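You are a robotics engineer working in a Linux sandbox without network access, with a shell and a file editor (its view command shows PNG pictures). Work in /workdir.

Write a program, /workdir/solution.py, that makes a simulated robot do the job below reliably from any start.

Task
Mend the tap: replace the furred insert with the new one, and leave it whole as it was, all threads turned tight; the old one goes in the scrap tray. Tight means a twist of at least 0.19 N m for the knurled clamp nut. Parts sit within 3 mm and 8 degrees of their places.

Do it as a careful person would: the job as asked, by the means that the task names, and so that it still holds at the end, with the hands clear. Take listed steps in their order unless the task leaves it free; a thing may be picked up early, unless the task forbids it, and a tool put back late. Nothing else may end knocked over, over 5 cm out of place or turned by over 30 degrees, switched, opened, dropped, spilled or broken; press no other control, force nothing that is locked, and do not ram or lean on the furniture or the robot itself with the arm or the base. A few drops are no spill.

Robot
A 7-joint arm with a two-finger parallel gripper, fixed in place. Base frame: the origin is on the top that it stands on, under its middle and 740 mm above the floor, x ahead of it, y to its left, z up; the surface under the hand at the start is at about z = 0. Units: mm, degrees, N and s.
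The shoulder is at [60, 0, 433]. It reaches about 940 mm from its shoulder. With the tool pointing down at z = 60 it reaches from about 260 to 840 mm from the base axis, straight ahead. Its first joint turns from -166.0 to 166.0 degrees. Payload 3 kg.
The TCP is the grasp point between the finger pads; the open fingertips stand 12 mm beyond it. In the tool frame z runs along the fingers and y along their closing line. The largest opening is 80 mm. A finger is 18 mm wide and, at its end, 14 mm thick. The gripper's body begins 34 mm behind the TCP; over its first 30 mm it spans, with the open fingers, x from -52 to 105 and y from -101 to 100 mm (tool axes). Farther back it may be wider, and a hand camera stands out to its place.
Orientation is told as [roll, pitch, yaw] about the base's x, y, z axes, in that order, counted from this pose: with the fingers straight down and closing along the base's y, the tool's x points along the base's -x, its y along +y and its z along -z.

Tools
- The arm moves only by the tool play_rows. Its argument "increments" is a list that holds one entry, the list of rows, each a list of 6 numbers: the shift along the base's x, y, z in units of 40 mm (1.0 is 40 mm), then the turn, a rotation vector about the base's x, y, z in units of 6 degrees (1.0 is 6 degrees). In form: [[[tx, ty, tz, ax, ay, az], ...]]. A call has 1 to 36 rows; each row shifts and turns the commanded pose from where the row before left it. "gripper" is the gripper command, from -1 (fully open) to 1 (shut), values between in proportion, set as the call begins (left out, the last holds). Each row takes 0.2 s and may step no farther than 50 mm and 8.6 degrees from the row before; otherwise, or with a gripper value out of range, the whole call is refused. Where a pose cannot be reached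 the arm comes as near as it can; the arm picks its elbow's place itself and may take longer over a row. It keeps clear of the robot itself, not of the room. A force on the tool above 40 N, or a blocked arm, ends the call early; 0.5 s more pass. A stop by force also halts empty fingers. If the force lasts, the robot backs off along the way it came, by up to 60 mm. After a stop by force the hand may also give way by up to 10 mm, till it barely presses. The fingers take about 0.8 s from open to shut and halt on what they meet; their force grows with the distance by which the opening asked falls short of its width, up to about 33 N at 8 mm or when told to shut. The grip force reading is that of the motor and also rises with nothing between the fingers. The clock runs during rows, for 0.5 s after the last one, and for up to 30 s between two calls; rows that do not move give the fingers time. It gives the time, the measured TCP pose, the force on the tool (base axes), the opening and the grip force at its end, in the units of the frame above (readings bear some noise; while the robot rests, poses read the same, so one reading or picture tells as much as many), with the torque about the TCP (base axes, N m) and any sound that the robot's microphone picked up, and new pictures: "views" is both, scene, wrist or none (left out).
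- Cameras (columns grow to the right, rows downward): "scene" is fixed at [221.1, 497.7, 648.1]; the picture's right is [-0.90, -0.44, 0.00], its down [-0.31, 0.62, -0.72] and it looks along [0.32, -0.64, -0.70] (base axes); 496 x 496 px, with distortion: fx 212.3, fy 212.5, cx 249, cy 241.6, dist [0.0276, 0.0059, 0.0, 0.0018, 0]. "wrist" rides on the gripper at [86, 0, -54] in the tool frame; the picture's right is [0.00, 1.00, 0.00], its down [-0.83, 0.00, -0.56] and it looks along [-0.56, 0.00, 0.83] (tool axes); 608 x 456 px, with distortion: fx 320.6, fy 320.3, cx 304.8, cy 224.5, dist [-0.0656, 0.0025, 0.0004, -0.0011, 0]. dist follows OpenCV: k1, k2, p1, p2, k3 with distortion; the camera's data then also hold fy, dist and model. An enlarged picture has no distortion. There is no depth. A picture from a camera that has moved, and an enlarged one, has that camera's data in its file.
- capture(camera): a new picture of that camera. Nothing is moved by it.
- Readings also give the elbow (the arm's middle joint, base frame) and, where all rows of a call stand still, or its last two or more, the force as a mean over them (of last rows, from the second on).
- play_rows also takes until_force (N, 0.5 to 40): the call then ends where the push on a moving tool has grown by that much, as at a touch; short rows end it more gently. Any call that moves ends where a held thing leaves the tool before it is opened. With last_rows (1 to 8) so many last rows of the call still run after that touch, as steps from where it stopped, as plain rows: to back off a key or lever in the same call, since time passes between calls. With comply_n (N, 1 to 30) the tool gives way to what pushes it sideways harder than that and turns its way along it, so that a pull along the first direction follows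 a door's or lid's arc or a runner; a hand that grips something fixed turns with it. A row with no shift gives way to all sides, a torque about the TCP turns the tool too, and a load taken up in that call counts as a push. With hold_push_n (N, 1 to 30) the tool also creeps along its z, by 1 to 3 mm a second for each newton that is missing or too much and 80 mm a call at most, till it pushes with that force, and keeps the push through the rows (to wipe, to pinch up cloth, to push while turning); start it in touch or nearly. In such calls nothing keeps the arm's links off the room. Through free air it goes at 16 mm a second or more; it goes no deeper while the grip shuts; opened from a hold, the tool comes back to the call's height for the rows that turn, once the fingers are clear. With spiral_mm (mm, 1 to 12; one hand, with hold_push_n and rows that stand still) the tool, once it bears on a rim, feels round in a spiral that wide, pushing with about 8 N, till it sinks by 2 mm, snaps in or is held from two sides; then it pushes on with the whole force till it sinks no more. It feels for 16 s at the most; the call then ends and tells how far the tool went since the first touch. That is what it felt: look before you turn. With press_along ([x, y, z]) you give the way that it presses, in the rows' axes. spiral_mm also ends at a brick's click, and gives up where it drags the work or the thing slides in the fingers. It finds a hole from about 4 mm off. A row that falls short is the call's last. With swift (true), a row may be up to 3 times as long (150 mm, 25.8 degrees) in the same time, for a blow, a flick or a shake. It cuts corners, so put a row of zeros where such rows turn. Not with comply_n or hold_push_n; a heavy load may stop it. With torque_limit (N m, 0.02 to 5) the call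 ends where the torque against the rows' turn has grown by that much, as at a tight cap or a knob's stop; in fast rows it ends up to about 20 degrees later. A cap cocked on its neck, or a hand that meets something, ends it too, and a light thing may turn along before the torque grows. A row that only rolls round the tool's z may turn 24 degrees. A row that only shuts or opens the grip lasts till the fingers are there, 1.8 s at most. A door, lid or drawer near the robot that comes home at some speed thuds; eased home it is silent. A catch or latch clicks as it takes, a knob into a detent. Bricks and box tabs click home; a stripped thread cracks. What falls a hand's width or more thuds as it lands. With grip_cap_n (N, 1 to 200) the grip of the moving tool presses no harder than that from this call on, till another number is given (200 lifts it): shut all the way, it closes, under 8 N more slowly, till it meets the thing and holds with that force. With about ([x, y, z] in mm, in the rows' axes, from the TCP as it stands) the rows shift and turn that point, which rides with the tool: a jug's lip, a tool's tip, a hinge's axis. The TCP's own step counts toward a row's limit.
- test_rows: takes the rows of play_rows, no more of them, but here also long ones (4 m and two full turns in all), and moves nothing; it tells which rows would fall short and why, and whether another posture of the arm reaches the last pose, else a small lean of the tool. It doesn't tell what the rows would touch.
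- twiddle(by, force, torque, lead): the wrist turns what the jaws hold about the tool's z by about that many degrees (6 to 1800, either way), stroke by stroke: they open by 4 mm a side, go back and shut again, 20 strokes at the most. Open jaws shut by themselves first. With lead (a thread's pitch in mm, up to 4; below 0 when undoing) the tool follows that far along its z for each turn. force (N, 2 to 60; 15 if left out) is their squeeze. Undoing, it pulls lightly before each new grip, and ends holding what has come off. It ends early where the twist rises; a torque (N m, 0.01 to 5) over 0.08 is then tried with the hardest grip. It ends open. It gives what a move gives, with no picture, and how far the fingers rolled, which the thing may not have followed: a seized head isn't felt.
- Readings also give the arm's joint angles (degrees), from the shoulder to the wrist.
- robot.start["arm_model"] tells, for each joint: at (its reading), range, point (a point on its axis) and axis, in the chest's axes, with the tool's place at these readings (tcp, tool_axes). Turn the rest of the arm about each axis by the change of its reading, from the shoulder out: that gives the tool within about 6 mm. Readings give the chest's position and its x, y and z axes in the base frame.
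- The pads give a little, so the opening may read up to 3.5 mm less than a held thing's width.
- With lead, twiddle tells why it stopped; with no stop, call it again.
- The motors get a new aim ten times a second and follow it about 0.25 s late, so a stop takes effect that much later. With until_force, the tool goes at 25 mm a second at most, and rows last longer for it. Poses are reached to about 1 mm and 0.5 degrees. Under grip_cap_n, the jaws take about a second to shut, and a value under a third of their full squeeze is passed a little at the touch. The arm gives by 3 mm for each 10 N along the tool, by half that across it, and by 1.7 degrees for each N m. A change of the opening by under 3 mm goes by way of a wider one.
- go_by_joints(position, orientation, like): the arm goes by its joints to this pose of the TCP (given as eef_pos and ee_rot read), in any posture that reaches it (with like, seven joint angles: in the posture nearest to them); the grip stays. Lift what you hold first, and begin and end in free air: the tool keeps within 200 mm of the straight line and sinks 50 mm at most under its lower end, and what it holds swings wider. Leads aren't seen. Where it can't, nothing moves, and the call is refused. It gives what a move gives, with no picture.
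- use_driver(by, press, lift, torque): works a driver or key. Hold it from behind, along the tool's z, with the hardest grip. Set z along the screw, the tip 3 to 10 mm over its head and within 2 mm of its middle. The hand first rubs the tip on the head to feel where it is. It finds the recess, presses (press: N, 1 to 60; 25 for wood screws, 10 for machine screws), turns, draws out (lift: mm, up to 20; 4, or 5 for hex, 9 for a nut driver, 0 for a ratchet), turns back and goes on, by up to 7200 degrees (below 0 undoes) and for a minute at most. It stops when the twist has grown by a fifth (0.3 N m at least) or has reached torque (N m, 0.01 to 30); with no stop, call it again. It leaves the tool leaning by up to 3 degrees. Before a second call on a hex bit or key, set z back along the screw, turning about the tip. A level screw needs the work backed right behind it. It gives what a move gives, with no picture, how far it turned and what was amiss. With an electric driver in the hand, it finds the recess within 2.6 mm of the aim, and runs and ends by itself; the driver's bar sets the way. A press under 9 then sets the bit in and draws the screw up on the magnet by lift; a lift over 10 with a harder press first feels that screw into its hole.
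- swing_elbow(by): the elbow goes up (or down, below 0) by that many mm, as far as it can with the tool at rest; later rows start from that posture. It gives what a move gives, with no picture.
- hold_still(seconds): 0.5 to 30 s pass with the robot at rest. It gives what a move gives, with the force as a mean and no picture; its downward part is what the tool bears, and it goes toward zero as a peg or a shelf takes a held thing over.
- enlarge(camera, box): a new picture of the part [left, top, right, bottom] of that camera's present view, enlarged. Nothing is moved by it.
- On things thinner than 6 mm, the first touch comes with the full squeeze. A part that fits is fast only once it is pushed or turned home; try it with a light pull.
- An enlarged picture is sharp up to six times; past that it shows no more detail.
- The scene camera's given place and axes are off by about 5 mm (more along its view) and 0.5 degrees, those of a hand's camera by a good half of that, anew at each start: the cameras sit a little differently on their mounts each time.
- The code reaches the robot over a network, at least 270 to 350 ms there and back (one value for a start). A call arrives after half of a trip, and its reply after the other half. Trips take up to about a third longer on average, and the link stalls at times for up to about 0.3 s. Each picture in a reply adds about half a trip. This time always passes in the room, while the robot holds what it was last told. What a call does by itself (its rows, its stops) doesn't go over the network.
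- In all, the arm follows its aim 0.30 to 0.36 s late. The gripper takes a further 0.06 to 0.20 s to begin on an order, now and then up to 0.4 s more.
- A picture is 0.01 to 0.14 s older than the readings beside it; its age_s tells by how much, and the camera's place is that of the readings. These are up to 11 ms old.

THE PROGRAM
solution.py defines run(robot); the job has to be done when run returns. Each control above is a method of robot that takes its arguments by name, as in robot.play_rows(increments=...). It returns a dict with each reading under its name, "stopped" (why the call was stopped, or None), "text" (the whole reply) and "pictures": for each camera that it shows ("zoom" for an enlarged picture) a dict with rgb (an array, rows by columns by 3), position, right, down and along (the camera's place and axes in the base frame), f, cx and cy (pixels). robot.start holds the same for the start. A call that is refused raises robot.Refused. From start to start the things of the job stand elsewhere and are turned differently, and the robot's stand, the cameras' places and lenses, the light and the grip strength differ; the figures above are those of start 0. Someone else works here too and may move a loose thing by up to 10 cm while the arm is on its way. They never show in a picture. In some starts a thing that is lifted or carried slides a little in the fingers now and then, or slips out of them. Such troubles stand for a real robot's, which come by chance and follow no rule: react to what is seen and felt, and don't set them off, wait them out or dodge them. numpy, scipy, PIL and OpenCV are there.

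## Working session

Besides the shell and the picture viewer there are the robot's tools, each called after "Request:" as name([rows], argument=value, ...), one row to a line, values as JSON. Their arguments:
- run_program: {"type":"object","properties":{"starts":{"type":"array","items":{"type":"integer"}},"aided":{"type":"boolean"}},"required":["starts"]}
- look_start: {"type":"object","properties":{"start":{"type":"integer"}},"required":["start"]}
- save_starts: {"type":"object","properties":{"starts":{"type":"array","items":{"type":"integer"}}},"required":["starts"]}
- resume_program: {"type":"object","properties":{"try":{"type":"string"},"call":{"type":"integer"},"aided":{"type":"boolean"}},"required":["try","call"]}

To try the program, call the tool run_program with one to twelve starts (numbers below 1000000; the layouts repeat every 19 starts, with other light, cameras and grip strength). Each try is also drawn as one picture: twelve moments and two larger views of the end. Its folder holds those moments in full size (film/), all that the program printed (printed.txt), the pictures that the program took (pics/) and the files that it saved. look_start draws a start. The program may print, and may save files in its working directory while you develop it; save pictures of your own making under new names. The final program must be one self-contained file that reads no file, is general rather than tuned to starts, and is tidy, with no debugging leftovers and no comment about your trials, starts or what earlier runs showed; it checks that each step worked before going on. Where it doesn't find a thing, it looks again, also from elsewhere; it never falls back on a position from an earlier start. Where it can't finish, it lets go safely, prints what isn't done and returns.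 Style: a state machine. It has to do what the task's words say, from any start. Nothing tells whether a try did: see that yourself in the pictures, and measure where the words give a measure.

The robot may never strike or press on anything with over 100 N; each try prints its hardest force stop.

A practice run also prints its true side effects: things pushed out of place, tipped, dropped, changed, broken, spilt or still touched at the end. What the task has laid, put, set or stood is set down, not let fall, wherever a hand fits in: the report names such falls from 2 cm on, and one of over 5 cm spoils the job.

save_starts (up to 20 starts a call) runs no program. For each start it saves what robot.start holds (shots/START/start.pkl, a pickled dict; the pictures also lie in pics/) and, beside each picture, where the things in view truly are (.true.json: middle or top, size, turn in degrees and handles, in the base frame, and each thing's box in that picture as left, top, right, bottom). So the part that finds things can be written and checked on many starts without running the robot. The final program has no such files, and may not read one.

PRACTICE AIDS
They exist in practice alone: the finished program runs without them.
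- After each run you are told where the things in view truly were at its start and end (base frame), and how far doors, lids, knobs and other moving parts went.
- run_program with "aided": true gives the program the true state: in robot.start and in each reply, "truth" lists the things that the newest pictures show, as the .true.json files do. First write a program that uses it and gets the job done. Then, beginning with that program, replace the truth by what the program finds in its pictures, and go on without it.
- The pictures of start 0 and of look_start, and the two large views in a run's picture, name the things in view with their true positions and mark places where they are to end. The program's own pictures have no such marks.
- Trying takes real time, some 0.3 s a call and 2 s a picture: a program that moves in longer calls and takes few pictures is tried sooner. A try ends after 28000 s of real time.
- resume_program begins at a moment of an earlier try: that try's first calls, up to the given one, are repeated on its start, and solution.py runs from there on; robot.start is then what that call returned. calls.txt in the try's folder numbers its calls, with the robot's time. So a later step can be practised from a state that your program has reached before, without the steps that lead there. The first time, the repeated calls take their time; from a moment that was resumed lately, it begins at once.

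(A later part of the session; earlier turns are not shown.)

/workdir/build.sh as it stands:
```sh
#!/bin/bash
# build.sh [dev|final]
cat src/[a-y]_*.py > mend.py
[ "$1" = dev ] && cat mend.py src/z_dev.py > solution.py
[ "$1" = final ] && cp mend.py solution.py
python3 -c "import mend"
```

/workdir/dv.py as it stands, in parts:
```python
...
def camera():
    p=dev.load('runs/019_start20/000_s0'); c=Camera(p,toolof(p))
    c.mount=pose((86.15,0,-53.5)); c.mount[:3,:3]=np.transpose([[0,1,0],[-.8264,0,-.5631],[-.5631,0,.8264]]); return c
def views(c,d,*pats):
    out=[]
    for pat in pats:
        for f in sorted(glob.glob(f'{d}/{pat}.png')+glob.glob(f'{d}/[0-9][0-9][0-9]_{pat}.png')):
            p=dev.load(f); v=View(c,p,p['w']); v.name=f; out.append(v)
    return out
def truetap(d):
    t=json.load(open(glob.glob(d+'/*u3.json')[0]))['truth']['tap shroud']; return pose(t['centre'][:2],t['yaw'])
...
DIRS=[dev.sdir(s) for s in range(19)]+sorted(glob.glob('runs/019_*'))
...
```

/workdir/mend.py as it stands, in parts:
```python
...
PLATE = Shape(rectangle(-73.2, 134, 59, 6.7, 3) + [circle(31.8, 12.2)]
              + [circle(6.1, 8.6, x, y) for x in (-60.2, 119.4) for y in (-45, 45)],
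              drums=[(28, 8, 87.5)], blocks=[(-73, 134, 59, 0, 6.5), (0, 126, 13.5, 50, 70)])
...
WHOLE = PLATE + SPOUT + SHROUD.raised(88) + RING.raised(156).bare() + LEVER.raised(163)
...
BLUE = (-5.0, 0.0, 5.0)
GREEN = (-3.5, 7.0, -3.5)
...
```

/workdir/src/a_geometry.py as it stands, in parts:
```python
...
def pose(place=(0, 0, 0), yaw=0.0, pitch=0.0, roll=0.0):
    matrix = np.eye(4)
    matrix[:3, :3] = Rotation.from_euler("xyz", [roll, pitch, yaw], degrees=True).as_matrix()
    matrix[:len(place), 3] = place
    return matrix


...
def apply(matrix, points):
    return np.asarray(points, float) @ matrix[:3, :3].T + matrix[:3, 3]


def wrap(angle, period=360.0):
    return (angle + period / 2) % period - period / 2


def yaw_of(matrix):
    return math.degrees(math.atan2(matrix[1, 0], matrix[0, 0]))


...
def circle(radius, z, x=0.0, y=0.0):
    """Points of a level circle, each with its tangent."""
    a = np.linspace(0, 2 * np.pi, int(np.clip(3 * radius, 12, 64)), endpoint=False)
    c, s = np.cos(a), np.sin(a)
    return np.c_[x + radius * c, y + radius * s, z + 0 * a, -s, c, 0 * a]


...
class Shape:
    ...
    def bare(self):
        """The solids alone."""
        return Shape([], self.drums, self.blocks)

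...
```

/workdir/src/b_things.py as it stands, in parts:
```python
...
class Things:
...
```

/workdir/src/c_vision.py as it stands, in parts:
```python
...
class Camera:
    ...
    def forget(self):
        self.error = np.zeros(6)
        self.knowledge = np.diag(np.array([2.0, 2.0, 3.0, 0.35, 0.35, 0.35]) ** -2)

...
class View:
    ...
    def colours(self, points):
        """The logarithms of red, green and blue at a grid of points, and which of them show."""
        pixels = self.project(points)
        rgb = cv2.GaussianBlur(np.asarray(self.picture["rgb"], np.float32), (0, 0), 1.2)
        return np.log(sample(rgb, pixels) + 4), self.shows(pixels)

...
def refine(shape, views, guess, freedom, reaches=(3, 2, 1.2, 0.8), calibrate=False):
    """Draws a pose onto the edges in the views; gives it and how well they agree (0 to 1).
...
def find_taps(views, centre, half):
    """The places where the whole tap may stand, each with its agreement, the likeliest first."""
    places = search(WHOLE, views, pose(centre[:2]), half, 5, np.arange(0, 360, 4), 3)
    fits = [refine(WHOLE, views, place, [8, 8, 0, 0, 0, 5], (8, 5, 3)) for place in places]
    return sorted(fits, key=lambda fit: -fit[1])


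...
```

```bash
cd /workdir && cat src/f_job.py src/z_dev.py
```

```text
# ---------------------------------------------------------------- the job

STROKE = (-70.0, 170.0)   # the hand's twist at the two ends of a stroke on the nut
TIGHT = 0.28
FIT_TURNS = (0, 0, 4, -4, 90, 90, 8, -8)
MOST_TRIES = len(FIT_TURNS)


class Job:
    """A state machine: each state is a method that gives the next one, or None at the end.

    Each step takes one part (look, grasp, lift), delivers it (park, scrap or fit) and checks it.
    """

    def __init__(self, robot):
        self.refusal = robot.Refused
        self.arm = Arm(robot)
        self.things = things = Things()
        self.bench = Bench(things)
        self.steps = ([(part, self.park) for part in things.stack] + [(things.old, self.scrap)]
                      + [(part, self.fit) for part in [things.new] + things.stack[::-1]])
        self.views = []
        self.guide = None        # where the thing stands that the next part must slip over
        self.nut_is_on = True
        self.tries = self.misfits = 0

    @property
    def part(self):
        return self.steps[0][0]

    @property
    def deliver(self):
        return self.steps[0][1]

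    def run(self):
        state = self.survey
        while state:
            try:
                state = state()
            except (Setback, self.refusal) as trouble:
                print(f"Setback: {trouble}")
                self.tries += 1
                if state == self.give_up:
                    return
                if self.tries >= MOST_TRIES:
                    state = self.give_up
                else:
                    state = self.after_slip if isinstance(trouble, Slipped) else self.back_off

    # ------------------------------------------------------------ moves that states share

    def travel(self, goal, opening=None):
        width = self.arm.opening if opening is None else opening
        self.arm.move(*self.bench.route(self.arm, goal, width), opening=opening)

    def confirm(self, part, guess):
        """Looks closely whether a part stands near a guess, and notes its pose."""
        part.pose = guess
        tool, _ = self.bench.grasp(part, self.arm.aim)
        self.travel(raised(tool, HOVER), WIDE_OPEN)
        found = locate(part, self.arm.look_at(part, guess, 14), guess, 14)
        if found is not None:
            part.pose = found
        return found is not None

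    def sightings(self, thing):
        """Places where a thing may stand, as seen from above its last place and round the tap."""
        tap = self.bench.tap[:2, 3]
        away = thing.pose[:2, 3] - tap
        vantages = [tap + away * min(1, 280 / (norm(away) + 1))]
        vantages += [tap + 140 * heading(turn) for turn in (0, 120, 240)]
        for vantage in vantages:
            self.travel(upright((*vantage, 350), twist_of(self.arm.aim)))
            places = candidates(thing, self.arm.look_round(), vantage, 330)
            yield from [place for place in places if self.bench.is_open(place)][:3]

    def set_down(self, tool):
        """Lowers the held part until the surface bears it, and lets go."""
        arm, part, z = self.arm, self.part, tool[2, 3]
        if not arm.feel(z - 10, 4, slow=18) or abs(arm.tool[2, 3] - z) > 8:
            self.bench.avoid(part.pose)
            raise Setback(f"the {part.name} did not come to rest where it should")
        arm.let_go(12 if part is self.things.old else 24)

    def grip_nut(self, twist):
        """Winds the open hand back round the nut and grips it."""
        arm, nut = self.arm, self.things.nut
        nut.pose = raised(self.bench.tap, nut.seat)
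        arm.spin(twist)
        arm.ease(upright(apply(nut.pose, (0, 0, nut.grip + 0.7)), twist))
        arm.shut_on(nut)

    # ------------------------------------------------------------ states

    def survey(self):
        """Finds the tap, the tray, the new insert and the free table."""
        arm, things, bench = self.arm, self.things, self.bench
        vantage = arm.aim[:2, 3]
        if self.tries:
            vantage = SHOULDER[:2] + 400 * heading(bearing(vantage) * 0.5 + 30 * (-1) ** self.tries)
        arm.move(raised(arm.aim, 450 - arm.aim[2, 3]), upright((*vantage, 450), twist_of(arm.aim)))
        self.views += arm.look_round()
        guesses = [guess for guess, _ in find_taps(self.views, vantage, 560)]
        for guess in guesses:
            above = upright((*guess[:2, 3], 430), twist_of(arm.aim))
            if shortfall(above):
                continue
            arm.move(above)
            views = arm.look_round()
            arm.camera.forget()
            tap, agreement = self.fit_plate(views, find_taps(views, guess[:2, 3], 60)[0][0])
            arm.camera.forget()
            if agreement > 0.5:
                break
        else:
            raise Setback("the tap was not found")
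        self.views += views
        arm.move(upright((*tap[:2, 3], 260), twist_of(arm.aim)))
        near = arm.look_round()
        tap, _ = self.fit_plate(self.views + near, tap)
        for thing in (things.tray, things.new):
            places = candidates(thing, self.views + near, tap[:2, 3], 480)
            if not places:
                raise Setback(f"the {thing.name} was not found")
            thing.pose = places[0]
        for part in things.stack + [things.old]:
            part.pose = part.fitted(tap)
        bench.tap = tap
        bench.map_clutter(self.views)
        self.tries = 0
        return self.look

    @staticmethod
    def fit_plate(views, guess):
        return refine(PLATE + WHOLE.bare(), views, guess, [20, 20, 0, 0, 0, 10],
                      (8, 5, 3, 2, 1.2), calibrate=True)

    def look(self):
        """Makes sure of the place of the step's part."""
        if self.part is self.things.nut and self.nut_is_on:
            return self.find_axis
        return self.grasp if self.confirm(self.part, self.part.pose) else self.search

    def search(self):
        """Looks for a part that is not where it was thought to be."""
        part, last = self.part, self.part.pose
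        if apart(last, self.bench.tap) < 40:
            if self.confirm(part, raised(self.bench.tap, part.seat)):
                return self.grasp
        part.pose = last
        for guess in self.sightings(part):
            if self.confirm(part, guess):
                return self.grasp
        part.pose = last
        self.tries += 3
        raise Setback(f"the {part.name} was not found")

    def grasp(self):
        arm, part = self.arm, self.part
        tool, room = self.bench.grasp(part, arm.aim)
        if room < 8:
            tool, room = self.bench.grasp(part, arm.aim, (0, -15, 15, -22, 22, -28, 28))
        self.travel(raised(tool, 42), part.width + 26)
        arm.ease(raised(tool, 27))
        arm.feel(tool[2, 3], 10, step=4)
        if abs(arm.tool[2, 3] - tool[2, 3]) > 3:
            raise Setback(f"the hand met something on its way to the {part.name}")
        arm.shut_on(part)
        return self.lift

    def find_axis(self):
        """Measures the tap's axis and the camera's error closely, on the nut."""
        arm, nut = self.arm, self.things.nut
        self.travel(upright(apply(self.bench.tap, (0, 0, 215)), twist_of(arm.aim)), WIDE_OPEN)
        nut.pose = nut.fitted(self.bench.tap)
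        views = arm.look_round(lambda: arm.look_at(nut, nut.pose, 8))
        arm.camera.knowledge = 0.3 * arm.camera.knowledge
        placed, agreement = refine(NUT + BOSS.raised(21).bare(), views, nut.pose,
                                   [2, 2, 0, 0, 0, 0], (3, 2, 1.2, 0.8, 0.6), calibrate=True)
        if agreement > nut.likeness:
            self.bench.tap = moved_to(self.bench.tap, placed[:2, 3])
        elif not self.tries:
            raise Setback("the clamp nut was not seen on the tap")
        arm.ease(upright(apply(self.bench.tap, (0, 0, 180)), twist_of(arm.aim)), nut.width + 18)
        if arm.feel(nut.seat + nut.grip + 2, 10):
            raise Setback("the hand met something on its way to the clamp nut")
        return self.tighten if self.deliver == self.fit else self.unscrew

    def unscrew(self):
        """Turns the nut stroke by stroke until a light pull finds it free."""
        arm = self.arm
        for stroke in range(9):
            self.grip_nut(STROKE[0])
            arm.spin(STROKE[1], rise=1.2)
            if stroke >= 4 and not arm.feel(arm.aim[2, 3] + 12, 10, step=2):
                self.nut_is_on = False
                return self.lift
            arm.let_go(15)
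        raise Setback("the clamp nut did not come off")

    def lift(self):
        """Draws the held part out of the tap, or raises it off the table."""
        arm, part = self.arm, self.part
        rise = 25
        if self.bench.on_tap(part):
            rise = part.mouth + 10 - part.pose[2, 3]
        if arm.feel(arm.aim[2, 3] + rise, 15):
            raise Setback(f"the {part.name} is caught")
        return self.deliver if tilt_of(arm.held @ DOWN) < 10 else self.regrasp

    def park(self):
        tool = self.bench.parking(self.part, self.arm.held, self.arm.aim)
        self.travel(raised(tool, 70))
        self.set_down(tool)
        self.part.pose = pose(self.part.pose[:2, 3], yaw_of(self.part.pose)) @ self.part.rest
        return self.check

    def regrasp(self):
        """Stands a part that is held aslant on free table, to take it again."""
        self.park()
        self.arm.move(raised(self.arm.aim, HOVER))
        self.tries += 1
        return self.look if self.tries < MOST_TRIES else self.give_up

    def scrap(self):
        """Makes sure of the tray's place and stands the furred insert in it."""
        arm, tray = self.arm, self.things.tray
        for guess in chain([tray.pose], self.sightings(tray)):
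            tray.pose = guess
            self.travel(raised(self.bench.in_tray(self.part, arm.held), HOVER))
            found = locate(tray, arm.look(), guess, 20)
            if found is not None:
                break
        else:
            raise Setback("the scrap tray was not found")
        tray.pose = found
        tool = self.bench.in_tray(self.part, arm.held)
        self.travel(raised(tool, 45))
        arm.ease(raised(tool, 32))
        self.set_down(tool)
        self.part.pose = pose((*self.part.pose[:2, 3], TRAY_FLOOR), yaw_of(self.part.pose))
        return self.check

    def fit(self):
        """Sees how the part sits in the fingers, lines it up and pushes it home."""
        arm, part, bench = self.arm, self.part, self.bench
        turn = FIT_TURNS[self.misfits] * bool(part.period)
        turn = turn if turn != 90 or part is self.things.cartridge else 0
        place = bench.tap[:2, 3] if self.guide is None or self.misfits % 2 else self.guide
        target = pose((*place, part.seat), yaw_of(bench.tap) + turn)
        twist = (twist_of(arm.aim) + MIDDLE_TWIST) / 2
        twist = STROKE[1] if part is self.things.nut else twist
        lead = part.mouth - part.seat
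        self.travel(raised(bench.fitting(part, arm.held, target, twist), lead + 16))
        seen = locate_held(part, arm.look_at(part, part.pose, 6), part.pose)
        if seen is not None:
            arm.held = inv(arm.tool) @ seen
        if tilt_of(arm.held @ DOWN) > 10:
            return self.regrasp
        tool = bench.fitting(part, arm.held, target, twist)
        arm.ease(raised(tool, lead + 4))
        if not self.push_home(tool[2, 3]):
            self.misfits += 1
            raise Setback(f"the {part.name} did not go home")
        if apart(arm.tool, tool) > 1.2:
            arm.follow([moved_to(arm.aim, tool[:2, 3])] * 2)
        part.pose = pose((*place, part.seat), yaw_of(part.pose)) @ part.sag
        if part is self.things.nut:
            return self.tighten
        arm.let_go()
        return self.check

    def push_home(self, z):
        """Pushes lightly, then a little harder, then feeling round; tells whether it is home."""
        arm = self.arm
        for force, spiral in ((5, False), (10, False), (5, True)):
            if spiral:
                arm.follow([arm.aim] * 10, hold_push_n=6, spiral_mm=3)
            touched = arm.feel(z - 7, force, step=3)
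            if touched and abs(arm.tool[2, 3] - z) < 2.5:
                return True
        return False

    def tighten(self):
        """Turns the nut on stroke by stroke until the wrist feels it tight."""
        arm, nut = self.arm, self.things.nut
        self.nut_is_on = True
        in_one_go = arm.part is nut
        for stroke in range(9):
            if arm.part is None:
                self.grip_nut(STROKE[1])
            rate = 22 if in_one_go and stroke < 3 else 10
            if arm.spin(STROKE[0], rise=-1.2, rate=rate, torque_limit=TIGHT):
                for _ in range(6):
                    if abs(arm.torque) >= TIGHT:
                        arm.let_go()
                        nut.pose = nut.fitted(self.bench.tap)
                        return self.check
                    arm.spin(twist_of(arm.aim) - 1.5)
            arm.let_go(15)
        raise Setback("the clamp nut did not get tight")

    def check(self):
        """Backs away and makes sure that the part stays where it belongs."""
        arm, part, things = self.arm, self.part, self.things
        arm.move(raised(arm.aim, HOVER))
        found = locate(part, arm.look_at(part, part.pose, 10), part.pose, 10)
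        if found is None:
            raise Setback(f"the {part.name} is not seen where it was put")
        part.pose = found
        if self.deliver == self.fit:
            askew = abs(wrap(yaw_of(found) - yaw_of(self.bench.tap))) * (part is things.lever)
            if apart(found, self.bench.tap) > 2.5 or askew > 3:
                raise Setback(f"the {part.name} sits askew")
            self.guide = found[:2, 3] if part is things.new else None
            if part in (things.shroud, things.ring):
                view = arm.look_at(things.cartridge, things.cartridge.pose, 4)
                stem, _ = refine(STEM, [view], things.cartridge.pose, [1.5, 1.5, 0, 0, 0, 3])
                self.guide = stem[:2, 3]
        self.steps.pop(0)
        self.tries = self.misfits = 0
        return self.look if self.steps else self.finish

    def back_off(self):
        """After a setback: comes clear and takes the step up again."""
        arm = self.arm
        if self.bench.tap is None:
            return self.survey
        if arm.part is self.things.nut and self.nut_is_on:
            arm.let_go()
        if arm.part:
            return self.lift
        arm.feel(arm.aim[2, 3] + 50, 15)
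        return self.look

    def after_slip(self):
        """Lowers whatever the fingers still pinch, opens them and looks for the part."""
        arm, part = self.arm, self.part
        arm.part = None
        arm.follow([arm.aim] * 3)
        if arm.opening > 3:
            arm.feel(max(arm.aim[2, 3] - 150, 14), 4, step=3)
        arm.follow([arm.aim], opening=part.width + 26)
        arm.feel(arm.aim[2, 3] + 50, 15)
        return self.search

    def finish(self):
        self.arm.move(raised(self.arm.aim, 340 - self.arm.aim[2, 3]))

    def give_up(self):
        """Tells what is not done, stands down what is held and comes clear."""
        verbs = {self.park: "take off", self.scrap: "scrap", self.fit: "fit"}
        print("Not done:", "; ".join(f"{verbs[how]} the {part.name}" for part, how in self.steps))
        if self.arm.part:
            try:
                self.lift()
                self.park()
            except Setback:
                self.arm.feel(10, 5, step=3)
                self.arm.let_go()
        return self.finish


def run(robot):
    Job(robot).run()


# ================================================================ development appendix
import json as _json, time as _time, traceback as _tb
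from PIL import Image as _Image
_LOG = open('log.txt', 'w')
def _log(*a): print(*a, file=_LOG, flush=True)
np.set_printoptions(precision=2, suppress=True, linewidth=200)
_S = dict(n=0, calls=0, job=None, state='', truth={}, r=None)
_NAMES = {'lever':'tap lever','heat stop ring':'heat stop ring','shroud':'tap shroud','clamp nut':'knurled clamp nut','cartridge':'tap cartridge','furred insert':'furred insert','new insert':'new insert','scrap tray':'scrap tray'}
def _p(m): return 'None' if m is None else '(%.1f %.1f %.1f y%.1f t%.1f)' % (*m[:3, 3], yaw_of(m), tilt_of(m))
def _true(th):
    t = _S['truth'].get(_NAMES[th.name])
    return '' if not t else 'TRUE %s y%s t%s' % (t.get('centre', t.get('top')), t['yaw'], t.get('tilt'))
class _Spy:
    def __init__(s, robot): s.robot = robot; s.start = robot.start; s.Refused = robot.Refused; _S['r'] = robot.start
    def _note(s, r):
        _S['calls'] += 1
        _S['truth'].update({t['name']: t for t in (r.get('truth') or [])})
        for k, p in (r.get('pictures') or {}).items():
            job = _S['job']
            name = '%03d_%s_%s%s' % (_S['n'], _S['state'], job.part.name.split()[-1 if 'insert' not in job.part.name else 0] if job.steps else '', 'z' if k == 'zoom' else ''); _S['n'] += 1
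            _Image.fromarray(p['rgb']).save(name + '.png', compress_level=1)
            _json.dump({a: np.array(b).tolist() for a, b in p.items() if a != 'rgb'} | {'eef': _S['r']['eef_pos'], 'rot': _S['r']['ee_rot'], 'truth': _S['truth'], 'w': _S['r']['grip_width'], 'err': job.arm.camera.error.tolist()}, open(name + '.json', 'w'))
            _log(_S['calls'], '   pic', name)
        return r
    def capture(s, **k): return s._note(s.robot.capture(**k))
    def enlarge(s, **k): return s._note(s.robot.enlarge(**k))
    def play_rows(s, **k):
        rows = np.array(k['increments'][0]); goal = _S['job'].arm.aim[:3, 3] + rows[:, :3].sum(0) * 40
        r = s._note(s.robot.play_rows(**k)); _S['r'] = r
        extra = [l[:150] for l in r['text'].split('\n') if not l.startswith(('joints allow', 'mean force', 'stopped in')) and l.split(':')[0] not in ('time','eef_pos','ee_rot','contact_force','moment','grip_width','finger_force','joint angles','elbow','chest position','chest axes')]
        _log(_S['calls'], ' n%d' % len(rows), {a[:7]: round(b, 2) for a, b in k.items() if a != 'increments'} or '', 't', r['time'], 'p', r['eef_pos'], 'e', np.round(np.array(r['eef_pos']) - goal, 1), 'r', r['ee_rot'], 'F', r['contact_force'], 'Mz', r['moment'][2], 'w', r['grip_width'], 'j7', r['joint angles'][6], 'STOP ' + r['stopped'][:50] if r['stopped'] else '', extra or '')
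        return r
def _wrap_state(name):
    f = getattr(Job, name)
    def g(self):
        _S['state'] = name; t = _time.process_time()
        _log('==', name, self.part.name if self.steps else '', 'tries', self.tries)
        try: return f(self)
        except Exception as e: _log('!!', type(e).__name__, e); raise
        finally:
            if name in ('survey', 'find_axis'): _log('   tap', _p(self.bench.tap), 'tray', _p(self.things.tray.pose), 'new', _p(self.things.new.pose), 'cam', self.arm.camera.error, _true(self.things.shroud), 'cpu %.1f' % (_time.process_time() - t))
    setattr(Job, name, g)
for _n in 'survey look search grasp find_axis unscrew lift park regrasp scrap fit tighten check back_off after_slip finish give_up'.split(): _wrap_state(_n)
_refine = refine
def refine(*a, **k):
    out = _refine(*a, **k); _S.setdefault('ag', []).append(round(float(out[1]), 2)); return out
def _wrap_fn(name):
    f = globals()[name]
    def g(thing, view, guess, *a):
        _S['ag'] = []; out = f(thing, view, guess, *a)
        _log('   ', name, thing.name, 'guess', _p(guess), '->', _p(out), _S['ag'], _true(thing)); return out
    globals()[name] = g
_wrap_fn('locate'); _wrap_fn('locate_held')
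_grasp = Bench.grasp
def _g(self, part, now, leans=(0,)):
    tool, room = _grasp(self, part, now, leans); _log('    grasp pose', _p(tool @ DOWN), 'twist %.0f room %.0f' % (twist_of(tool), room)); return tool, room
Bench.grasp = _g
def run(robot):
    job = _S['job'] = Job(_Spy(robot))
    try: job.run()
    except Exception: _log(_tb.format_exc()); print(_tb.format_exc()[-600:])
    print('end', _S['r']['time'], 'calls', _S['calls'], 'left', len(job.steps))
```

```bash
cd /workdir && cat dv.py; cat /tmp/t6.py; cat mont.py
```

```text
from mend import *
import dev,glob,json,time,os
from dev import grid
DOWN=pose(pitch=180)
def toolof(p): r=p['rot']; return pose(p['eef'],r[2],r[1],r[0])@DOWN
def camera():
    p=dev.load('runs/019_start20/000_s0'); c=Camera(p,toolof(p))
    c.mount=pose((86.15,0,-53.5)); c.mount[:3,:3]=np.transpose([[0,1,0],[-.8264,0,-.5631],[-.5631,0,.8264]]); return c
def views(c,d,*pats):
    out=[]
    for pat in pats:
        for f in sorted(glob.glob(f'{d}/{pat}.png')+glob.glob(f'{d}/[0-9][0-9][0-9]_{pat}.png')):
            p=dev.load(f); v=View(c,p,p['w']); v.name=f; out.append(v)
    return out
def truetap(d):
    t=json.load(open(glob.glob(d+'/*u3.json')[0]))['truth']['tap shroud']; return pose(t['centre'][:2],t['yaw'])
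def draw(v,shape,placed,reach=1.0,crop=True,k=1):
    im=cv2.resize(v.picture['rgb'],None,fx=k,fy=k,interpolation=cv2.INTER_CUBIC).copy()
    u=cv2.resize(v.usable,None,fx=k,fy=k); im[u==0]//=2
    e=shape.seen_from(apply(inv(placed),v.eye)); uv=v.project(apply(placed,e[:,:3]))
    for a in (uv+.5)*k-.5: cv2.circle(im,(int(a[0]*8),int(a[1]*8)),8,(0,0,255),-1,cv2.LINE_AA,3)
    return im
DIRS=[dev.sdir(s) for s in range(19)]+sorted(glob.glob('runs/019_*'))
np.set_printoptions(precision=2,suppress=True,linewidth=160)
def tomo(items,rs,zs,kind='round',span=None,occ=None):
    """items: (view,pose). mean edge strength for circles (r,z) or lines"""
    Rr,Z=np.meshgrid(rs,zs); acc=np.zeros(Rr.shape); cnt=np.zeros(Rr.shape)
    for v,q in items:
        G=slopes(v.lab); eye=apply(inv(q),v.eye)
        for t in (np.linspace(0,2*np.pi,36,endpoint=False) if kind=='round' else np.linspace(*span,10)):
            if kind=='round': P=np.dstack([Rr*np.cos(t),Rr*np.sin(t),Z]); tan=np.array([-np.sin(t),np.cos(t),0])
            elif kind=='x': P=np.dstack([t+0*Z,Rr,Z]); tan=np.array([1,0,0])
            else: P=np.dstack([Rr,t+0*Z,Z]); tan=np.array([0,1,0])
            uv=v.project(apply(q,P)); al=v.project(apply(q,P+.1*tan))-uv; al/=norm(al,axis=2,keepdims=True)+1e-9
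            gx,gy=(sample(g,uv) for g in G)
            rise=norm(gx*al[...,1:]-gy*al[...,:1],axis=2); dr=norm(gx*al[...,:1]+gy*al[...,1:],axis=2)
            s=np.maximum(rise-3*dr-.1,0); s=s/(s+2.5); ok=v.shows(uv)
            acc+=s*ok; cnt+=ok
    return acc/np.maximum(cnt,cnt.max()*.3)
def tomoimg(A,rs,zs,title='',k=None):
    st=rs[1]-rs[0]; k=k or max(1,int(round(12*st)))
    im=cv2.applyColorMap((np.clip(A/A.max(),0,1)*255).astype(np.uint8)[::-1],cv2.COLORMAP_INFERNO)[...,::-1]
    im=cv2.resize(im,None,fx=k,fy=k,interpolation=cv2.INTER_LINEAR).copy()
    pk=np.argwhere((A==ndimage.maximum_filter(A,int(2.5/st)|1))&(A>.42*A.max()))
    pk=sorted(pk,key=lambda p:-A[tuple(p)])[:14]
    for i,j in pk:
        c=(int((j+.5)*k),int((len(zs)-1-i+.5)*k)); cv2.circle(im,c,4,(0,255,255),1); cv2.putText(im,'%.1f,%.1f'%(rs[j],zs[i]),(c[0]+5,c[1]),0,.38,(0,255,0),1)
    cv2.putText(im,title,(4,14),0,.5,(255,255,255),1)
    print(title,[(round(float(rs[j]),2),round(float(zs[i]),2),round(float(A[i,j]),2)) for i,j in pk])
    return im
def calib(d,extra=()):
    c=camera(); T=truetap(d); vs=views(c,d,'s?','t?','u?',*extra)
    q,a=refine(PLATE+WHOLE.bare(),vs,T,[20,20,0,0,0,10],(8,5,3,2,1.2),True)
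    return c,q,a
def calib(d):
    c=camera(); T=truetap(d)
    q,a=refine(PLATE+WHOLE.bare(),views(c,d,'s?','t?','u?'),T,[20,20,0,0,0,10],(8,5,3,2,1.2),True)
    rv=views(c,d,'rz?','ring_prez','ring_heldz'); b=0
    if rv:
        c.knowledge=c.knowledge*.3
        r,b=refine(RING.raised(156)+STEM.raised(110).bare(),rv,q,[2,2,0,0,0,0],(3,2,1.2,.8,.6),True)
        q,a=refine(PLATE+WHOLE.bare(),views(c,d,'t?','u?'),q,[20,20,0,0,0,10],(3,2,1.2))
        c.ring=r
    return c,q,(a,b)
import pickle
ST=pickle.load(open('state.pkl','rb'))
def cam_of(d):
    c=camera(); c.error=ST[d]['err'].copy(); return c
def tr(v,n):
    t=v.picture['truth'][n]; return t
def leverpose(v):
    t=tr(v,'tap lever'); q=pose(t['centre'],t['yaw'],t['tilt'])@pose((-36.7,0,-13)); return q
import sys; sys.path.insert(0,'/workdir')
from dv import *
for d in DIRS[int(sys.argv[1]):int(sys.argv[2])]:
    t0=time.time()
    c=camera(); T=truetap(d); S=views(c,d,'s?'); A=views(c,d,'t?'); U=views(c,d,'u?')
    tr_=U[-1].picture['truth']
    g=find_taps(S,S[0].tool[:2,3],560); t1=time.time()
    tap,a=Job.fit_plate(A,find_taps(A,g[0][0][:2,3],60)[0][0]); c.forget()
    tap,b=Job.fit_plate(S+A+U,tap); t2=time.time()
    th=Things(); out=''
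    for x,n in((th.tray,'scrap tray'),(th.new,'new insert')):
        pl=candidates(x,S+A+U,tap[:2,3],480)
        x.pose=pl[0]; t=tr_[n]
        out+=f" {len(pl)} {x.pose[:2,3]-t.get('centre',t.get('top'))[:2]} {wrap(yaw_of(x.pose)-t['yaw'],180):.0f}"
    print(d[5:],[round(float(x[1]),2) for x in g],round(apart(g[0][0],T)),'%.2f %.2f'%(a,b),tap[:2,3]-T[:2,3],'%.2f'%wrap(yaw_of(tap)-yaw_of(T)),out,'%.1f %.1f %.1f'%(t1-t0,t2-t1,time.time()-t2),flush=True)
    for p in th.stack+[th.old]: p.pose=p.fitted(tap)
    be=Bench(th); be.tap=tap; be.map_clutter(S+A)
    pickle.dump(be,open('/tmp/bench_%s.pkl'%d.split('start')[1],'wb'))
import sys
from PIL import Image, ImageDraw
cols=int(sys.argv[1]); fs=sys.argv[2:]
W,H=608,456
M=Image.new('RGB',(W*cols,H*((len(fs)+cols-1)//cols)))
for i,f in enumerate(fs):
    im=Image.open(f).convert('RGB'); im.thumbnail((W,H)); ImageDraw.Draw(im).text((4,4),f.split('/')[-1],fill=(255,0,0)); M.paste(im,((i%cols)*W,(i//cols)*H))
M.save('pics/m.png')
```

```bash
cd /workdir && ./build.sh && cat > /tmp/t7.py <<'E'
import sys; sys.path.insert(0,'/workdir')
from dv import *
for d in DIRS[int(sys.argv[1]):int(sys.argv[2])]:
    c=camera(); T=truetap(d); S=views(c,d,'s?'); A=views(c,d,'t?'); U=views(c,d,'u?')
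    tr_=U[-1].picture['truth']; th=Things(); out=''
    for x,n in((th.tray,'scrap tray'),(th.new,'new insert')):
        t=tr_[n]; placed=pose(t.get('centre',t.get('top'))[:2],t['yaw'])
        spots = apply(placed, circle(0.7 * x.radius, 0.75 * x.height)[None, :, :3])
        seen = np.vstack([colours[shown] for colours, shown in (v.colours(spots) for v in S+A+U)])
        out+=f' {n} {np.median(seen@x.tint):.2f} ({len(seen)})'
    g=np.dstack(np.meshgrid(np.arange(-300,300,10.),np.arange(-300,300,10.),0))+T[:3,3]
    seen = np.vstack([colours[shown] for colours, shown in (v.colours(g) for v in A)])
    print(d[5:],out,'table %.2f %.2f'%(np.median(seen@GREEN),np.median(seen@BLUE)),flush=True)
E
python3 /tmp/t7.py 0 31
```

```text
017_start0  scrap tray 1.29 (421) new insert 0.61 (286) table 0.29 -1.58
017_start1  scrap tray 1.42 (491) new insert 1.81 (296) table 0.16 -0.81
017_start2  scrap tray 2.00 (446) new insert 1.74 (274) table 0.24 -0.85
017_start3  scrap tray 1.58 (438) new insert 0.16 (222) table 0.21 -1.72
017_start4  scrap tray 1.51 (487) new insert 1.17 (222) table 0.43 -1.48
017_start5  scrap tray 1.65 (340) new insert 2.37 (403) table 0.37 -0.60
017_start6  scrap tray 1.81 (473) new insert 0.74 (222) table 0.41 -1.45
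017_start7  scrap tray 1.70 (485) new insert 1.47 (333) table 0.21 -1.06
017_start8  scrap tray 1.95 (445) new insert 1.30 (333) table 0.31 -1.38
017_start9  scrap tray 2.20 (431) new insert 1.43 (220) table 0.47 -1.12
018_start10  scrap tray 2.01 (365) new insert 1.57 (307) table 0.37 -1.20
018_start11  scrap tray 1.86 (380) new insert 1.85 (259) table 0.19 -0.59
018_start12  scrap tray 1.89 (502) new insert 1.33 (333) table 0.39 -1.12
018_start13  scrap tray 1.77 (494) new insert 1.45 (333) table 0.24 -1.10
018_start14  scrap tray 1.77 (456) new insert 1.35 (333) table 0.30 -1.21
018_start15  scrap tray 1.90 (487) new insert 1.31 (296) table 0.30 -1.09
018_start16  scrap tray 1.66 (438) new insert 1.25 (303) table 0.34 -1.12
018_start17  scrap tray 1.56 (441) new insert 1.56 (333) table 0.32 -0.84
018_start18  scrap tray 2.12 (424) new insert 1.73 (259) table 0.38 -1.03
019_start20  scrap tray 1.61 (406) new insert 1.77 (222) table 0.22 -0.90
019_start21  scrap tray 1.95 (449) new insert 1.36 (259) table 0.22 -1.12
019_start22  scrap tray 1.56 (438) new insert 1.15 (184) table 0.19 -1.02
019_start23  scrap tray 1.60 (493) new insert 1.73 (259) table 0.34 -1.15
019_start24  scrap tray 1.79 (376) new insert 2.19 (366) table 0.28 -0.76
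019_start25  scrap tray 1.95 (456) new insert 1.67 (296) table 0.30 -0.99
019_start26  scrap tray 1.85 (484) new insert 2.00 (333) table 0.33 -0.81
019_start27  scrap tray 1.91 (452) new insert 1.95 (370) table 0.32 -1.09
019_start28  scrap tray 1.55 (378) new insert 1.28 (185) table 0.18 -0.78
019_start29  scrap tray 1.78 (402) new insert 1.71 (306) table 0.30 -1.04
019_start30  scrap tray 1.46 (383) new insert 0.97 (259) table 0.24 -0.98
019_start31  scrap tray 1.89 (487) new insert 1.95 (333) table 0.39 -0.65
```

```bash
cd /workdir && cat > /tmp/t8.py <<'E'
import sys; sys.path.insert(0,'/workdir')
from dv import *
def fit(vs,g,reaches,fr=[20,20,0,0,0,10],shape=PLATE+WHOLE.bare()): return refine(shape,vs,g,fr,reaches,True)
for d in DIRS[int(sys.argv[1]):int(sys.argv[2])]:
    c=camera(); T=truetap(d); S=views(c,d,'s?'); A=views(c,d,'t?'); U=views(c,d,'u?')
    g=find_taps(A,T[:2,3]+[3,-4],60)[0][0]
    out=f'{g[:2,3]-T[:2,3]} {wrap(yaw_of(g)-yaw_of(T)):.1f}'
    for name,vs,re,sh in (('a',S+A+U,(8,5,3,2,1.2),PLATE+WHOLE.bare()),('b',S+A+U,(8,8,5,5,3,3,2,2,1.2),PLATE+WHOLE.bare()),('w',S+A+U,(8,6,4,3,2,1.2),WHOLE)):
        c.forget(); t0=time.time()
        q,a=fit(vs,g,re,shape=sh)
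        if name=='w': q,a=fit(vs,q,(3,2,1.2))
        out+=f' | {name} {q[:2,3]-T[:2,3]} {wrap(yaw_of(q)-yaw_of(T)):.1f} {a:.2f}'
    c.forget(); q,a=fit(S+A+U,T,(8,5,3,2,1.2)); out+=f' | T {q[:2,3]-T[:2,3]} {a:.2f}'
    print(d[10:],out,'%.1f'%(time.time()-t0),flush=True)
E
export OMP_NUM_THREADS=1; (python3 /tmp/t8.py 0 16 > /tmp/o1 &  python3 /tmp/t8.py 16 31 > /tmp/o2; wait); cat /tmp/o1 /tmp/o2
```

```text
tart0 [-3.03  2.02] -1.5 | a [ 0.23 -0.09] -0.1 0.77 | b [ 0.25 -0.09] -0.1 0.77 | w [ 0.2 -0.1] -0.1 0.77 | T [ 0.24 -0.09] 0.77 1.3
tart1 [ 2.13 -1.78] 0.7 | a [-0.33  0.37] -0.2 0.66 | b [-0.33  0.37] -0.3 0.66 | w [-0.35  0.35] -0.3 0.66 | T [-0.33  0.37] 0.66 1.3
tart2 [-1.01 -0.73] -0.5 | a [-0.24  0.19] -0.2 0.72 | b [-0.24  0.19] -0.2 0.72 | w [-0.22  0.16] -0.3 0.73 | T [-0.24  0.19] 0.72 1.3
tart3 [-0.98  2.82] -1.0 | a [ 0.14 -0.82] 0.1 0.73 | b [ 0.14 -0.82] 0.1 0.73 | w [ 0.11 -0.78] 0.1 0.73 | T [ 0.14 -0.82] 0.73 1.5
tart4 [-1.85 -0.46] 0.4 | a [-0.8   0.19] -0.1 0.71 | b [-0.8   0.19] -0.1 0.71 | w [-0.82  0.15] -0.2 0.71 | T [-0.8   0.19] 0.71 1.6
tart5 [-2.18 -2.92] 0.5 | a [-0.14 -0.39] 0.1 0.75 | b [-0.14 -0.39] 0.1 0.75 | w [-0.15 -0.43] 0.0 0.76 | T [-0.14 -0.39] 0.75 1.6
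tart6 [2.14 1.62] 0.8 | a [ 0.21 -0.43] -0.0 0.73 | b [ 0.21 -0.43] -0.0 0.73 | w [ 0.21 -0.45] -0.0 0.74 | T [ 0.21 -0.43] 0.73 1.4
tart7 [-2.81  0.05] 0.7 | a [-0.25  0.67] -0.1 0.77 | b [-0.25  0.67] -0.1 0.77 | w [-0.25  0.65] -0.0 0.77 | T [-0.25  0.67] 0.77 1.4
tart8 [2.61 1.82] -0.9 | a [0.55 0.54] -0.1 0.76 | b [0.55 0.54] -0.1 0.76 | w [0.56 0.52] -0.1 0.76 | T [0.55 0.54] 0.76 1.4
tart9 [ 0.44 -0.93] 0.7 | a [ 0.25 -0.67] 0.2 0.73 | b [ 0.25 -0.67] 0.2 0.72 | w [ 0.24 -0.68] 0.1 0.72 | T [ 0.25 -0.67] 0.73 1.4
tart10 [0.19 0.26] -0.3 | a [0.33 1.06] -0.3 0.76 | b [0.36 1.05] -0.5 0.73 | w [0.37 1.04] -0.3 0.73 | T [0.33 1.06] 0.76 1.4
tart11 [-2.18  2.15] -1.5 | a [-0.36  0.31] 0.1 0.74 | b [-0.36  0.31] 0.1 0.74 | w [-0.4   0.37] 0.1 0.73 | T [-0.36  0.31] 0.74 1.4
tart12 [-1.16  0.48] 0.1 | a [-0.4   0.03] -0.2 0.74 | b [-0.4   0.03] -0.2 0.74 | w [-0.4   0.02] -0.1 0.75 | T [-0.4   0.03] 0.74 1.3
tart13 [-0.17  0.15] 0.5 | a [-0.02  0.  ] -0.3 0.75 | b [-0.02  0.  ] -0.3 0.75 | w [-0.03 -0.04] -0.2 0.76 | T [-0.02  0.  ] 0.75 1.2
tart14 [ 0.84 -0.26] 0.9 | a [ 0.64 -0.24] 0.2 0.73 | b [ 0.63 -0.25] 0.2 0.73 | w [ 0.55 -0.22] 0.2 0.72 | T [ 0.64 -0.24] 0.73 1.4
tart15 [-1.66  0.21] -0.6 | a [0.11 0.36] -0.1 0.80 | b [0.11 0.36] -0.1 0.80 | w [0.09 0.31] -0.1 0.80 | T [0.11 0.36] 0.80 1.3
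tart16 [ 1.81 -1.32] 0.8 | a [ 0.02 -0.15] -0.1 0.75 | b [ 0.02 -0.15] -0.1 0.75 | w [ 0.   -0.16] -0.2 0.75 | T [ 0.02 -0.15] 0.75 1.3
tart17 [-1.15  0.9 ] 0.6 | a [-0.63  0.35] -0.1 0.72 | b [-0.63  0.35] -0.1 0.72 | w [-0.66  0.37] -0.1 0.72 | T [-0.63  0.35] 0.72 1.2
tart18 [0.77 0.59] 0.6 | a [-0.1   0.36] -0.7 0.72 | b [-0.11  0.37] -0.7 0.71 | w [-0.14  0.45] -0.3 0.71 | T [-0.12  0.44] 0.73 1.5
tart20 [3.19 0.51] 0.1 | a [0.17 0.81] -0.2 0.73 | b [0.16 0.79] -0.2 0.73 | w [0.15 0.8 ] -0.2 0.73 | T [0.17 0.8 ] 0.73 1.4
tart21 [-1.61 -1.1 ] -1.1 | a [0.01 0.23] -0.1 0.73 | b [0.01 0.23] -0.1 0.73 | w [-0.04  0.21] -0.1 0.72 | T [0.01 0.23] 0.73 1.5
tart22 [-2.31  1.49] -2.4 | a [0.98 0.14] -0.1 0.78 | b [0.98 0.14] -0.1 0.78 | w [0.95 0.11] -0.1 0.78 | T [0.98 0.14] 0.78 1.4
tart23 [-0.85  0.38] 0.5 | a [-0.16  0.16] -0.3 0.73 | b [-0.16  0.15] -0.3 0.73 | w [-0.24  0.15] -0.3 0.72 | T [-0.16  0.15] 0.73 1.5
tart24 [-2.68 -0.29] 0.0 | a [-2.12 -0.23] -0.1 0.57 | b [-0.13 -0.22] -0.0 0.76 | w [-0.18 -0.24] 0.0 0.75 | T [-0.14 -0.22] 0.76 1.4
tart25 [1.1  0.64] -0.1 | a [0.46 0.47] -0.1 0.71 | b [0.46 0.47] -0.1 0.71 | w [0.41 0.43] -0.2 0.71 | T [0.46 0.47] 0.71 1.4
tart26 [-0.06 -0.25] 0.6 | a [-0.01 -0.41] -0.1 0.73 | b [-0.02 -0.41] -0.1 0.73 | w [ 0.02 -0.41] -0.1 0.72 | T [-0.01 -0.41] 0.73 1.4
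tart27 [-0.53  2.53] 1.6 | a [-0.7   0.16] -0.1 0.73 | b [-0.71  0.16] -0.1 0.73 | w [-0.63  0.16] -0.2 0.73 | T [-0.71  0.16] 0.73 1.4
tart28 [-1.75  0.55] -1.3 | a [ 0.66 -0.71] 0.0 0.76 | b [ 0.66 -0.71] 0.0 0.76 | w [ 0.65 -0.71] 0.0 0.76 | T [ 0.66 -0.71] 0.76 1.3
tart29 [0.18 0.81] 0.2 | a [-0.    0.51] -0.2 0.70 | b [-0.01  0.51] -0.2 0.70 | w [-0.01  0.46] -0.2 0.69 | T [-0.    0.51] 0.70 1.5
tart30 [-1.07  0.98] -0.2 | a [-1.12  0.9 ] -0.0 0.76 | b [-1.12  0.91] -0.0 0.76 | w [-1.14  0.84] -0.1 0.76 | T [-1.12  0.9 ] 0.76 1.4
tart31 [-1.45  0.37] -0.3 | a [-0.46 -0.26] -0.2 0.74 | b [-0.47 -0.26] -0.2 0.74 | w [-0.47 -0.24] -0.1 0.73 | T [-0.46 -0.26] 0.74 1.4
```

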